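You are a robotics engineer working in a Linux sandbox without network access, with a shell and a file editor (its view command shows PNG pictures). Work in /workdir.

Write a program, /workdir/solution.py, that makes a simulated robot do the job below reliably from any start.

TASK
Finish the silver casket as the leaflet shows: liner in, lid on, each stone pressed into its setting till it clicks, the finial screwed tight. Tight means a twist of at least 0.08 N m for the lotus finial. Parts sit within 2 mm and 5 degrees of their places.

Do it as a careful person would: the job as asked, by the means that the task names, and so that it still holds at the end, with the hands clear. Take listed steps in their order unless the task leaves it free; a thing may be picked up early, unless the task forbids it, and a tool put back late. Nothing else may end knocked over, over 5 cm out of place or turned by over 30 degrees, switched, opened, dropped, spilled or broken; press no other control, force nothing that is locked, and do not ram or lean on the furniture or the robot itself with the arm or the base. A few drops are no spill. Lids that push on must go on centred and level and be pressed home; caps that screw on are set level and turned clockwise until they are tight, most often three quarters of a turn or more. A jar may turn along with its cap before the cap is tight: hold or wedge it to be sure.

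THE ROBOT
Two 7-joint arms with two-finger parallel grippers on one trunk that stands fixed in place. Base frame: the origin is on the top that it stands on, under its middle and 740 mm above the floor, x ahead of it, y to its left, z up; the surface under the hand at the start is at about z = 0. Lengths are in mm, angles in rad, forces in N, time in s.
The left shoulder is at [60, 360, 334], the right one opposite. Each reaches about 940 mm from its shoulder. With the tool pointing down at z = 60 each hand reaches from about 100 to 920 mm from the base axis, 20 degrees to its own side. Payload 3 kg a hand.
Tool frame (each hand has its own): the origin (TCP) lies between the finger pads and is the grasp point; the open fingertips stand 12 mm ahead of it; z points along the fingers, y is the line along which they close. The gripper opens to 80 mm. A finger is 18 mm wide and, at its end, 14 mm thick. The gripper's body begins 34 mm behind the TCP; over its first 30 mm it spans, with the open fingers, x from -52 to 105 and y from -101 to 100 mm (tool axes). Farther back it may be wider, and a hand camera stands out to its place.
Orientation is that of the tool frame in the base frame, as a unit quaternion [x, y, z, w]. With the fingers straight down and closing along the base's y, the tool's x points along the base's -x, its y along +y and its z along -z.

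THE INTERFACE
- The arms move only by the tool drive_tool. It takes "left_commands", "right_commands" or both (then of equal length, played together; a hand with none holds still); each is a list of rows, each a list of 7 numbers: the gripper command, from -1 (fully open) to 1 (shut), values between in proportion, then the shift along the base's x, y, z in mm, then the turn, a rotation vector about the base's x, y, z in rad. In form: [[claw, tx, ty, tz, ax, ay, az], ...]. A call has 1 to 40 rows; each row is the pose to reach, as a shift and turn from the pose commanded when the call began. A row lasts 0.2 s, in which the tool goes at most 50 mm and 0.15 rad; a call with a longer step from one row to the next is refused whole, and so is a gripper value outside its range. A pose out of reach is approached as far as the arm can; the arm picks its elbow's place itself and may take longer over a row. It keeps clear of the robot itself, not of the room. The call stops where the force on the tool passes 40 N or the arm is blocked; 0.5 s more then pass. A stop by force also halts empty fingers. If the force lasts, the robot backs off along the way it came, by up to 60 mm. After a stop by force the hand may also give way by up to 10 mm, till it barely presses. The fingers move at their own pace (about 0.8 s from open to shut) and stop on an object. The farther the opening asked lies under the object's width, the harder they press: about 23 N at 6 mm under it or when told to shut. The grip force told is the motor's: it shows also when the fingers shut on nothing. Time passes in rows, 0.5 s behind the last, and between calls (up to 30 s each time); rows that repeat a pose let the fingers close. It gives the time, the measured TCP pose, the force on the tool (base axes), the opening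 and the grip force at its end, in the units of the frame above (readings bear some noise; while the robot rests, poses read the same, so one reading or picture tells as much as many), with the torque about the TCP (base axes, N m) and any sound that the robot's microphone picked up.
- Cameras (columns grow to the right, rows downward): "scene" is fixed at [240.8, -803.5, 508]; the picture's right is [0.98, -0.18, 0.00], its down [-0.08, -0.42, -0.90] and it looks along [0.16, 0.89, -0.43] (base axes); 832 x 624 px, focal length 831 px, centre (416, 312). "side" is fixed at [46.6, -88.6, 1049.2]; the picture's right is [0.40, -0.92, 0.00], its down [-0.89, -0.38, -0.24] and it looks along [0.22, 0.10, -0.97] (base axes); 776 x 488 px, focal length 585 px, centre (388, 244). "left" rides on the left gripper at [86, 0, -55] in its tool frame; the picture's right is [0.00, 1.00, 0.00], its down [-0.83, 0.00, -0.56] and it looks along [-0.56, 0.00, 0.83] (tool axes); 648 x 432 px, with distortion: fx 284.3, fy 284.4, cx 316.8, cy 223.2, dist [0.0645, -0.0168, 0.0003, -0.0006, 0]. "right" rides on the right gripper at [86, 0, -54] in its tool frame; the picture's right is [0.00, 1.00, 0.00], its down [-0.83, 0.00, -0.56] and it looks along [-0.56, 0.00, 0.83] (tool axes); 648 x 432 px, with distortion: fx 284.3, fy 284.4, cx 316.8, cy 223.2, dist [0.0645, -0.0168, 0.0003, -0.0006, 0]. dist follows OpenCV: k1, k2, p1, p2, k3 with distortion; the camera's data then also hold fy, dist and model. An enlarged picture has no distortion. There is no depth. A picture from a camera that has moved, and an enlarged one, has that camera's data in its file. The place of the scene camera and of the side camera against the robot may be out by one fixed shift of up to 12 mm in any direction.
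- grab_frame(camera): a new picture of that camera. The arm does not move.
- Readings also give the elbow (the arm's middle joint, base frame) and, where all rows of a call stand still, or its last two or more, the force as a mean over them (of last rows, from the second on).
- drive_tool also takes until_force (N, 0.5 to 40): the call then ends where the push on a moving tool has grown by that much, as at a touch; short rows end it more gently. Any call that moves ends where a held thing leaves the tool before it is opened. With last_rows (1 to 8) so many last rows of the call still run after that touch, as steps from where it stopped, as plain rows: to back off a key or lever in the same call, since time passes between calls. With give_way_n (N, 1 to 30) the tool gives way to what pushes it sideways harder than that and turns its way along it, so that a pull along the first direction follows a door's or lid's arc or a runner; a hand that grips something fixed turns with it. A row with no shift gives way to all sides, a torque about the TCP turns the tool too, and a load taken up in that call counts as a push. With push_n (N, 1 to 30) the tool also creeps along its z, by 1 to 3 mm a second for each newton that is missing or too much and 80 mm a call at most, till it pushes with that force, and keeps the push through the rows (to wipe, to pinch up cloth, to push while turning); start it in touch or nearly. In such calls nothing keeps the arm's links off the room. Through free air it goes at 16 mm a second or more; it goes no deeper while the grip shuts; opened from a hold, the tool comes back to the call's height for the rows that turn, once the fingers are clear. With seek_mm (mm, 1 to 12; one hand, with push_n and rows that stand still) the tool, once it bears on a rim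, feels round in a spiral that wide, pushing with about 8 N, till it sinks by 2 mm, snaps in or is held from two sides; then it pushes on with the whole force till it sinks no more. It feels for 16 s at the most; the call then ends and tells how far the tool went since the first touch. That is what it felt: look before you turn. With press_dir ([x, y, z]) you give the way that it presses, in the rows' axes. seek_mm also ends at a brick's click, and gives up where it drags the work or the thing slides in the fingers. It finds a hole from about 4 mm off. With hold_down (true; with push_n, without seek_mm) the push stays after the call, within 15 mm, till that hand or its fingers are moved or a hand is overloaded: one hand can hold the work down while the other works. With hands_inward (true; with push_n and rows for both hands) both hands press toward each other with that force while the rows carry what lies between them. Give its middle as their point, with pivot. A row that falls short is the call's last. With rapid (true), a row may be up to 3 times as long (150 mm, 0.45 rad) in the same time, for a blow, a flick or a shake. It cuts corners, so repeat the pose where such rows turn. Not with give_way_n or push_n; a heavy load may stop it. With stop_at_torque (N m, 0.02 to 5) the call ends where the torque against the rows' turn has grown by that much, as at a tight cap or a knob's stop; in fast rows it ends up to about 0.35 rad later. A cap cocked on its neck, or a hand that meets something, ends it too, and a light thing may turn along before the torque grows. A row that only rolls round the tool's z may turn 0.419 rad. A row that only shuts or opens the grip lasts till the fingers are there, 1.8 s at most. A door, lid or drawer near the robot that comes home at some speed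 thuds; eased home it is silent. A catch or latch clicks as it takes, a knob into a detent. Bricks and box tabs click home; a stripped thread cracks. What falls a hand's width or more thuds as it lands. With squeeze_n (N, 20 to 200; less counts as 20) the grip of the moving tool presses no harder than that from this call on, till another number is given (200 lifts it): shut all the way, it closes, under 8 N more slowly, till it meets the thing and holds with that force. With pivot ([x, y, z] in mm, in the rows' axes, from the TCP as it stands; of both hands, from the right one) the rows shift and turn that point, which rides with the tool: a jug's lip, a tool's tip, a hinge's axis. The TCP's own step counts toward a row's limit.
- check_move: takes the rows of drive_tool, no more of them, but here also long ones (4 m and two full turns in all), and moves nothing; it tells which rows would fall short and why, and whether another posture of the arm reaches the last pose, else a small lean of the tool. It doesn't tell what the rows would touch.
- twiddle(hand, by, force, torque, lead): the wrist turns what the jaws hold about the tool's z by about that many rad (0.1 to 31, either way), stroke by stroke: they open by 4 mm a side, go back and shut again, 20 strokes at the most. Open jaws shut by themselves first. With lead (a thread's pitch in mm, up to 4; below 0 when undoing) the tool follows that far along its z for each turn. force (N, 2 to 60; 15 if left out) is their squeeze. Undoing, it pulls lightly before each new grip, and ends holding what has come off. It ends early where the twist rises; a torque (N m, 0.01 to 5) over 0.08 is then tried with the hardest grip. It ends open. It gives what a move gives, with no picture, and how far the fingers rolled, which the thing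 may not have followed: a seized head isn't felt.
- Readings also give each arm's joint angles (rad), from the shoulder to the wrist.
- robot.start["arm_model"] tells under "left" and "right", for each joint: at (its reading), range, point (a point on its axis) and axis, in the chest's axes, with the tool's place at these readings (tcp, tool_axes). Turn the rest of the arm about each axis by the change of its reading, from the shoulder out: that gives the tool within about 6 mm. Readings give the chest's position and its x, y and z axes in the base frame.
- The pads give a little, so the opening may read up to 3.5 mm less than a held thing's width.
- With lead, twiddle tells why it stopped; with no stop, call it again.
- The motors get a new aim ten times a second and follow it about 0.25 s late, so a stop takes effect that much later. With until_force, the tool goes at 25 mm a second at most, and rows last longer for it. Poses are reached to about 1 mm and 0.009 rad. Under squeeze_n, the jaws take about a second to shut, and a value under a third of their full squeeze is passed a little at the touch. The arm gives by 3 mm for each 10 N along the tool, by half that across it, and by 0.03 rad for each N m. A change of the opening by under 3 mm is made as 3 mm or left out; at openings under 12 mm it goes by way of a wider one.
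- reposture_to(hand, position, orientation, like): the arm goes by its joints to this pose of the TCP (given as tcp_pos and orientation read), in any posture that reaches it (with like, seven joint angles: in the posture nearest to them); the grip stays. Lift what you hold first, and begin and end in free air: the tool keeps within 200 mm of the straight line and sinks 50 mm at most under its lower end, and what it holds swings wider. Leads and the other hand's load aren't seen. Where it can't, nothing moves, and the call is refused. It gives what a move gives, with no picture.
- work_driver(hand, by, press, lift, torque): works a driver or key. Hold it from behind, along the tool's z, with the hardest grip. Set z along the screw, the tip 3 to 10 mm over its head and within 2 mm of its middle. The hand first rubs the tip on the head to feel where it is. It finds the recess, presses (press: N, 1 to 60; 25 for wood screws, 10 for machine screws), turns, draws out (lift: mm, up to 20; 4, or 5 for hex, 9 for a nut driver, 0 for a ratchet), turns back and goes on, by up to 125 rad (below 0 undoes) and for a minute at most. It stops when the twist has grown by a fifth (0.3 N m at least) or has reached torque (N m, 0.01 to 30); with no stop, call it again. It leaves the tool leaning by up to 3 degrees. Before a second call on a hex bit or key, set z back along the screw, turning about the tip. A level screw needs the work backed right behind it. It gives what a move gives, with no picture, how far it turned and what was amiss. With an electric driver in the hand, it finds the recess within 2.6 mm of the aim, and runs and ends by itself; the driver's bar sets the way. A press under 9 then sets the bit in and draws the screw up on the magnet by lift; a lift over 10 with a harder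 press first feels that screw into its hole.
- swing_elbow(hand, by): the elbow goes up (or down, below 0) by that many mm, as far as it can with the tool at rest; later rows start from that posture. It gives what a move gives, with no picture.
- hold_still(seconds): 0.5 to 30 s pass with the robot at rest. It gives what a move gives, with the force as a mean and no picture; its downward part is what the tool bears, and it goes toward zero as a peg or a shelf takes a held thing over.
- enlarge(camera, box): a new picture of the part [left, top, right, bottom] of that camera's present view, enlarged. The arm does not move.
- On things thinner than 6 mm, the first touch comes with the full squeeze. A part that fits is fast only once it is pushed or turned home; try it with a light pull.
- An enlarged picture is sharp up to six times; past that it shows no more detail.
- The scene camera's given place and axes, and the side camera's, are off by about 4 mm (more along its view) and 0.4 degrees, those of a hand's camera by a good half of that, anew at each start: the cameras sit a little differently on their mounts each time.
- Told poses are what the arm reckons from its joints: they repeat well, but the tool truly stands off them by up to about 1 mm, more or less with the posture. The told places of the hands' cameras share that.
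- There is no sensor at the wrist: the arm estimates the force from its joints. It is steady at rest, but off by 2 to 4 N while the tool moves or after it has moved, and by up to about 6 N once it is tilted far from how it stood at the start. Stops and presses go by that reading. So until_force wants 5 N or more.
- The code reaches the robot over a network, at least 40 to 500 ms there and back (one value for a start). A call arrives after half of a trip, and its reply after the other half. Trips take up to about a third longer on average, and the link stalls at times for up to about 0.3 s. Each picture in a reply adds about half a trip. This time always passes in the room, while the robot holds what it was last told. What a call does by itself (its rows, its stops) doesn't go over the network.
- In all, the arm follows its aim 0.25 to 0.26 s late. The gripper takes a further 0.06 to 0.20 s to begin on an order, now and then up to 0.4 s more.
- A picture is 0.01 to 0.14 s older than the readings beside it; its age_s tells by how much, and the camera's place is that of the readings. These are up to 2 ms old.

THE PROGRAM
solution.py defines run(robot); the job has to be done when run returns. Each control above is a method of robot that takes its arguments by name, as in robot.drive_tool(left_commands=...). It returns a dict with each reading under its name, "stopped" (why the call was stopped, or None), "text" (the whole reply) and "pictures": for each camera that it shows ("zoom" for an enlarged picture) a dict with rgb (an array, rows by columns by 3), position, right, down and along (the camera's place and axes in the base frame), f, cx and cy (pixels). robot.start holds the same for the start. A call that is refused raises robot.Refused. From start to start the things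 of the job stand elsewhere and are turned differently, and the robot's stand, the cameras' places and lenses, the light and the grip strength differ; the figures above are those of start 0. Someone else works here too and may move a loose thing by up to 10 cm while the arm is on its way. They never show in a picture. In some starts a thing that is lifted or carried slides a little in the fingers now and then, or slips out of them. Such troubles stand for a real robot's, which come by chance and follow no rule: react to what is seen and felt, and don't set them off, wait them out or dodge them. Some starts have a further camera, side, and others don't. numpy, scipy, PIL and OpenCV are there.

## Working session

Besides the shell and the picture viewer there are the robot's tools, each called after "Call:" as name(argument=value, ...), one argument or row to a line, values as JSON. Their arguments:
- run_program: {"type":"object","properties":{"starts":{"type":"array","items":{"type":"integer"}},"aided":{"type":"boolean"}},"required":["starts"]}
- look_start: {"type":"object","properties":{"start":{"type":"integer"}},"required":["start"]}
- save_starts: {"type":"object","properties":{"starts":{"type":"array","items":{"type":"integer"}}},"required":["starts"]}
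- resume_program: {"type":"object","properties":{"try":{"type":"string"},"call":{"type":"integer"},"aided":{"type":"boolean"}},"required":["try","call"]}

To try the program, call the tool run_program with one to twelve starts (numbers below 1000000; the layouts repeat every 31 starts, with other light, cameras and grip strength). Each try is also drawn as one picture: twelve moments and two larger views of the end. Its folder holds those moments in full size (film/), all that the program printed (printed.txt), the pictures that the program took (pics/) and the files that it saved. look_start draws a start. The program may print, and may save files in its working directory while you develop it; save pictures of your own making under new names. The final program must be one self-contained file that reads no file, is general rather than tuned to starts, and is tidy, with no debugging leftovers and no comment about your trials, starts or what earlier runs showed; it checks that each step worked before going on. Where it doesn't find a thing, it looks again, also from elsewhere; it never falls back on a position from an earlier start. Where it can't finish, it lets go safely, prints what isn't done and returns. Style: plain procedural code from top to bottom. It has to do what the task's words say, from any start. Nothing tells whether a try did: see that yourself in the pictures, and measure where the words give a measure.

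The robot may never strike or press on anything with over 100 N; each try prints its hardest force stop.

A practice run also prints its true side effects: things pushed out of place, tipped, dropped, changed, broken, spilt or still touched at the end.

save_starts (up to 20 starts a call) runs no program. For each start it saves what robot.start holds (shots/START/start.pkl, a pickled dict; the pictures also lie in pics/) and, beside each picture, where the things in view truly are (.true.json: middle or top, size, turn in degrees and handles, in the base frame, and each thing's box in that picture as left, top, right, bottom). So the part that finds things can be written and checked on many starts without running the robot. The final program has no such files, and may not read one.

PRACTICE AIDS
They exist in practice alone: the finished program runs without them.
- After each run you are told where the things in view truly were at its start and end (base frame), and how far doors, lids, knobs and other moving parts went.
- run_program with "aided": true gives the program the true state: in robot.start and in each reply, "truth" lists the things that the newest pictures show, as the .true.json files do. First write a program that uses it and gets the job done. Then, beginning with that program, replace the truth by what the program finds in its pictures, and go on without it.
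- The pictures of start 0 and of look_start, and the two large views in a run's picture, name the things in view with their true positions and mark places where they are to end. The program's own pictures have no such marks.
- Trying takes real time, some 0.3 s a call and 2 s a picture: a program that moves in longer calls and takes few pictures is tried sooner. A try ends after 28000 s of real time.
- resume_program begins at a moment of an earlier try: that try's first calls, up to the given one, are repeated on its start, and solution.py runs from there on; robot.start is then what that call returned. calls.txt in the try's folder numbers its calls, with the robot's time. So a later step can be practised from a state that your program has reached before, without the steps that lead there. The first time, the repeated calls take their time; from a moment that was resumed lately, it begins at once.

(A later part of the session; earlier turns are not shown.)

View /tmp/last.png

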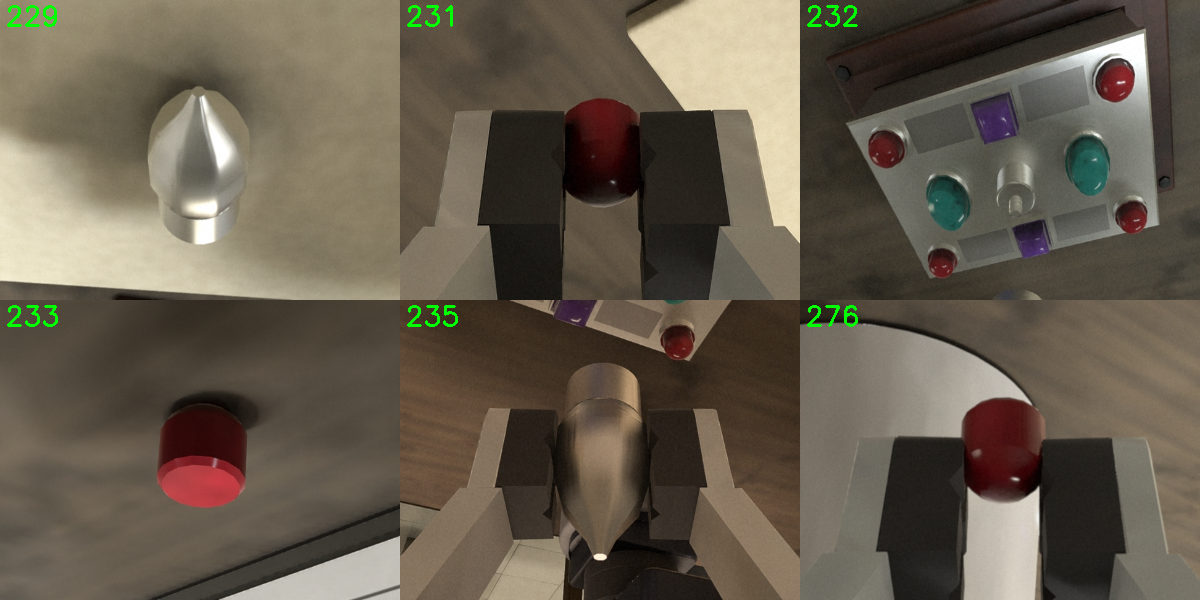

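Call:
run_program(
  starts=[307,236,237,238],
)

```text
start 307: the program ran to its end; ended at 2685 s after 1613 calls; force stops 0; side effects: none; picture: runs/074_start307/film.png
truly, at the start (base frame, mm): velvet liner middle [425.0, 551.0, 14.0], turned -83.0 degrees; casket lid middle [102.0, 658.0, 16.0], turned 80.0 degrees; oval turquoise middle [345.0, 194.0, 10.0], turned 154.0 degrees; oval turquoise middle [252.0, 335.0, 14.0], turned 168.0 degrees; square amethyst middle [64.0, 217.0, 5.0], turned -44.0 degrees; square amethyst middle [383.0, 427.0, 5.0], turned 18.0 degrees; round garnet middle [454.0, 464.0, 5.0], turned -174.0 degrees; round garnet middle [417.0, 454.0, 5.0], turned -27.0 degrees; round garnet middle [167.0, 518.0, 5.0], turned 29.0 degrees; round garnet middle [260.0, 136.0, 5.0], turned -163.0 degrees; lotus finial middle [392.0, 156.0, 11.0], turned 21.0 degrees; leaflet middle [564.0, -110.0, 133.0], turned -90.0 degrees; silver casket middle [263.0, 460.0, 32.0], turned -90.0 degrees; teal-stone link middle [353.0, 58.0, 25.0], turned -90.0 degrees; leaflet middle [600.0, 369.0, 133.0], turned -88.0 degrees; teal-stone link middle [293.0, 58.0, 25.0], turned -90.0 degrees
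truly, at the end (base frame, mm): velvet liner middle [262.0, 459.0, 30.0], turned 91.0 degrees; casket lid middle [263.0, 459.0, 62.0], turned -89.0 degrees; oval turquoise middle [262.0, 490.0, 62.0], turned -89.0 degrees; oval turquoise middle [263.0, 428.0, 62.0], turned -86.0 degrees; square amethyst middle [235.0, 459.0, 61.0], turned 1.0 degrees; square amethyst middle [291.0, 460.0, 61.0], turned 1.0 degrees; round garnet middle [233.0, 505.0, 61.0], turned 165.0 degrees; round garnet middle [291.0, 506.0, 61.0], turned 58.0 degrees; round garnet middle [292.0, 414.0, 61.0], turned 108.0 degrees; round garnet middle [234.0, 413.0, 61.0], turned 133.0 degrees; lotus finial middle [263.0, 459.0, 87.0], turned -4.0 degrees; silver casket middle [263.0, 459.0, 32.0], turned -90.0 degrees; leaflet middle [600.0, 369.0, 133.0], turned -88.0 degrees; sorting board middle [283.0, 275.0, 4.0], turned -90.0 degrees; leaflet middle [564.0, -110.0, 133.0], turned -90.0 degrees

start 236: the program ran to its end; ended at 1510 s after 1085 calls; force stops 0; side effects: none; picture: runs/074_start236/film.png
truly, at the start (base frame, mm): velvet liner middle [99.0, 152.0, 14.0], turned -87.0 degrees; casket lid middle [214.0, 372.0, 16.0], turned 39.0 degrees; oval turquoise middle [415.0, 193.0, 6.0], turned -42.0 degrees; oval turquoise middle [154.0, -192.0, 6.0], turned -63.0 degrees; square amethyst middle [398.0, 131.0, 5.0], turned -49.0 degrees; square amethyst middle [419.0, -5.0, 5.0], turned 40.0 degrees; round garnet middle [286.0, -173.0, 5.0], turned -169.0 degrees; round garnet middle [147.0, -2.0, 5.0], turned 92.0 degrees; round garnet middle [284.0, 203.0, 5.0], turned 85.0 degrees; round garnet middle [247.0, -61.0, 13.0], turned -33.0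 degrees; lotus finial middle [435.0, -126.0, 11.0], turned -147.0 degrees; leaflet middle [583.0, 6.0, 133.0], turned -90.0 degrees; silver casket middle [263.0, 110.0, 32.0], turned -90.0 degrees; teal-stone link middle [353.0, -292.0, 25.0], turned -90.0 degrees; leaflet middle [564.0, -460.0, 133.0], turned -90.0 degrees; sorting board middle [298.0, -59.0, 4.0], turned -83.0 degrees
truly, at the end (base frame, mm): velvet liner middle [264.0, 110.0, 30.0], turned -90.0 degrees; casket lid middle [264.0, 109.0, 62.0], turned 91.0 degrees; oval turquoise middle [263.0, 140.0, 62.0], turned -90.0 degrees; oval turquoise middle [264.0, 78.0, 62.0], turned 91.0 degrees; square amethyst middle [292.0, 110.0, 61.0], turned -89.0 degrees; square amethyst middle [236.0, 109.0, 61.0], turned -180.0 degrees; round garnet middle [292.0, 156.0, 61.0], turned -91.0 degrees; round garnet middle [234.0, 155.0, 61.0], turned 96.0 degrees; round garnet middle [293.0, 64.0, 61.0], turned 11.0 degrees; round garnet middle [235.0, 63.0, 61.0], turned 57.0 degrees; lotus finial middle [264.0, 109.0, 87.0], turned 140.0 degrees; leaflet middle [564.0, -460.0, 133.0], turned -90.0 degrees; teal-stone link middle [353.0, -292.0, 25.0], turned -90.0 degrees; teal-stone link middle [293.0, -292.0, 25.0], turned -90.0 degrees; link rest middle [290.0, -292.0, 7.0], turned -90.0 degrees

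start 237: the program ran to its end; ended at 1645 s after 888 calls; force stops 0; side effects: none; picture: runs/074_start237/film.png
truly, at the start (base frame, mm): velvet liner middle [164.0, 190.0, 14.0], turned 70.0 degrees; casket lid middle [401.0, 262.0, 16.0], turned -52.0 degrees; oval turquoise middle [301.0, 136.0, 6.0], turned -155.0 degrees; oval turquoise middle [123.0, -46.0, 6.0], turned -37.0 degrees; square amethyst middle [112.0, -137.0, 5.0], turned 14.0 degrees; square amethyst middle [142.0, 70.0, 5.0], turned -143.0 degrees; round garnet middle [256.0, -291.0, 5.0], turned 108.0 degrees; round garnet middle [318.0, -274.0, 5.0], turned -90.0 degrees; round garnet middle [141.0, -4.0, 5.0], turned 175.0 degrees; round garnet middle [88.0, -94.0, 5.0], turned -163.0 degrees; lotus finial middle [218.0, -306.0, 11.0], turned -75.0 degrees; leaflet middle [542.0, -43.0, 133.0], turned -89.0 degrees; leaflet middle [564.0, -560.0, 133.0], turned -90.0 degrees; teal-stone link middle [353.0, -392.0, 25.0], turned -90.0 degrees; teal-stone link middle [293.0, -392.0, 25.0], turned -90.0 degrees; link rest middle [290.0, -392.0, 7.0], turned -90.0 degrees
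truly, at the end (base frame, mm): velvet liner middle [263.0, 10.0, 30.0], turned -90.0 degrees; casket lid middle [263.0, 10.0, 62.0], turned -89.0 degrees; oval turquoise middle [264.0, -21.0, 62.0], turned 90.0 degrees; oval turquoise middle [263.0, 41.0, 62.0], turned 91.0 degrees; square amethyst middle [235.0, 10.0, 61.0], turned 91.0 degrees; square amethyst middle [291.0, 10.0, 61.0], turned 1.0 degrees; round garnet middle [234.0, 56.0, 61.0], turned -180.0 degrees; round garnet middle [292.0, 56.0, 61.0], turned 3.0 degrees; round garnet middle [235.0, -36.0, 61.0], turned -177.0 degrees; round garnet middle [293.0, -36.0, 61.0], turned -144.0 degrees; lotus finial middle [263.0, 10.0, 87.0], turned 123.0 degrees; leaflet middle [516.0, -76.0, 133.0], turned -83.0 degrees; teal-stone link middle [353.0, -392.0, 25.0], turned -90.0 degrees; teal-stone link middle [293.0, -392.0, 25.0], turned -90.0 degrees

start 238: the program ran to its end; ended at 1346 s after 888 calls; force stops 0; side effects: none; picture: runs/074_start238/film.png
truly, at the start (base frame, mm): velvet liner middle [379.0, 175.0, 14.0], turned 174.0 degrees; casket lid middle [386.0, 377.0, 16.0], turned -22.0 degrees; oval turquoise middle [383.0, -224.0, 6.0], turned -108.0 degrees; oval turquoise middle [35.0, -107.0, 6.0], turned -131.0 degrees; square amethyst middle [123.0, 101.0, 5.0], turned -18.0 degrees; square amethyst middle [427.0, -211.0, 5.0], turned 148.0 degrees; round garnet middle [374.0, 70.0, 5.0], turned 33.0 degrees; round garnet middle [377.0, -118.0, 13.0], turned 68.0 degrees; round garnet middle [292.0, -263.0, 5.0], turned -131.0 degrees; round garnet middle [173.0, -2.0, 5.0], turned -140.0 degrees; lotus finial middle [173.0, -250.0, 11.0],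 turned -130.0 degrees; leaflet middle [564.0, -510.0, 133.0], turned -90.0 degrees; leaflet middle [578.0, 19.0, 133.0], turned -95.0 degrees; teal-stone link middle [353.0, -342.0, 25.0], turned -90.0 degrees; teal-stone link middle [293.0, -342.0, 25.0], turned -90.0 degrees; link rest middle [290.0, -342.0, 7.0], turned -90.0 degrees
truly, at the end (base frame, mm): velvet liner middle [262.0, 59.0, 30.0], turned -90.0 degrees; casket lid middle [262.0, 60.0, 62.0], turned -89.0 degrees; oval turquoise middle [263.0, 29.0, 62.0], turned -90.0 degrees; oval turquoise middle [262.0, 91.0, 62.0], turned -89.0 degrees; square amethyst middle [234.0, 59.0, 61.0], turned -179.0 degrees; square amethyst middle [290.0, 60.0, 61.0], turned -179.0 degrees; round garnet middle [234.0, 13.0, 61.0], turned 49.0 degrees; round garnet middle [292.0, 14.0, 61.0], turned -145.0 degrees; round garnet middle [233.0, 105.0, 61.0], turned -114.0 degrees; round garnet middle [291.0, 106.0, 61.0], turned -114.0 degrees; lotus finial middle [262.0, 60.0, 87.0], turned -56.0 degrees; teal-stone link middle [353.0, -342.0, 25.0], turned -90.0 degrees; leaflet middle [564.0, -510.0, 133.0], turned -90.0 degrees; teal-stone link middle [293.0, -342.0, 25.0], turned -90.0 degrees
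```

```bash
cd /workdir; cmp solution.py dev/final_073.py && echo same
```

```text
same
```

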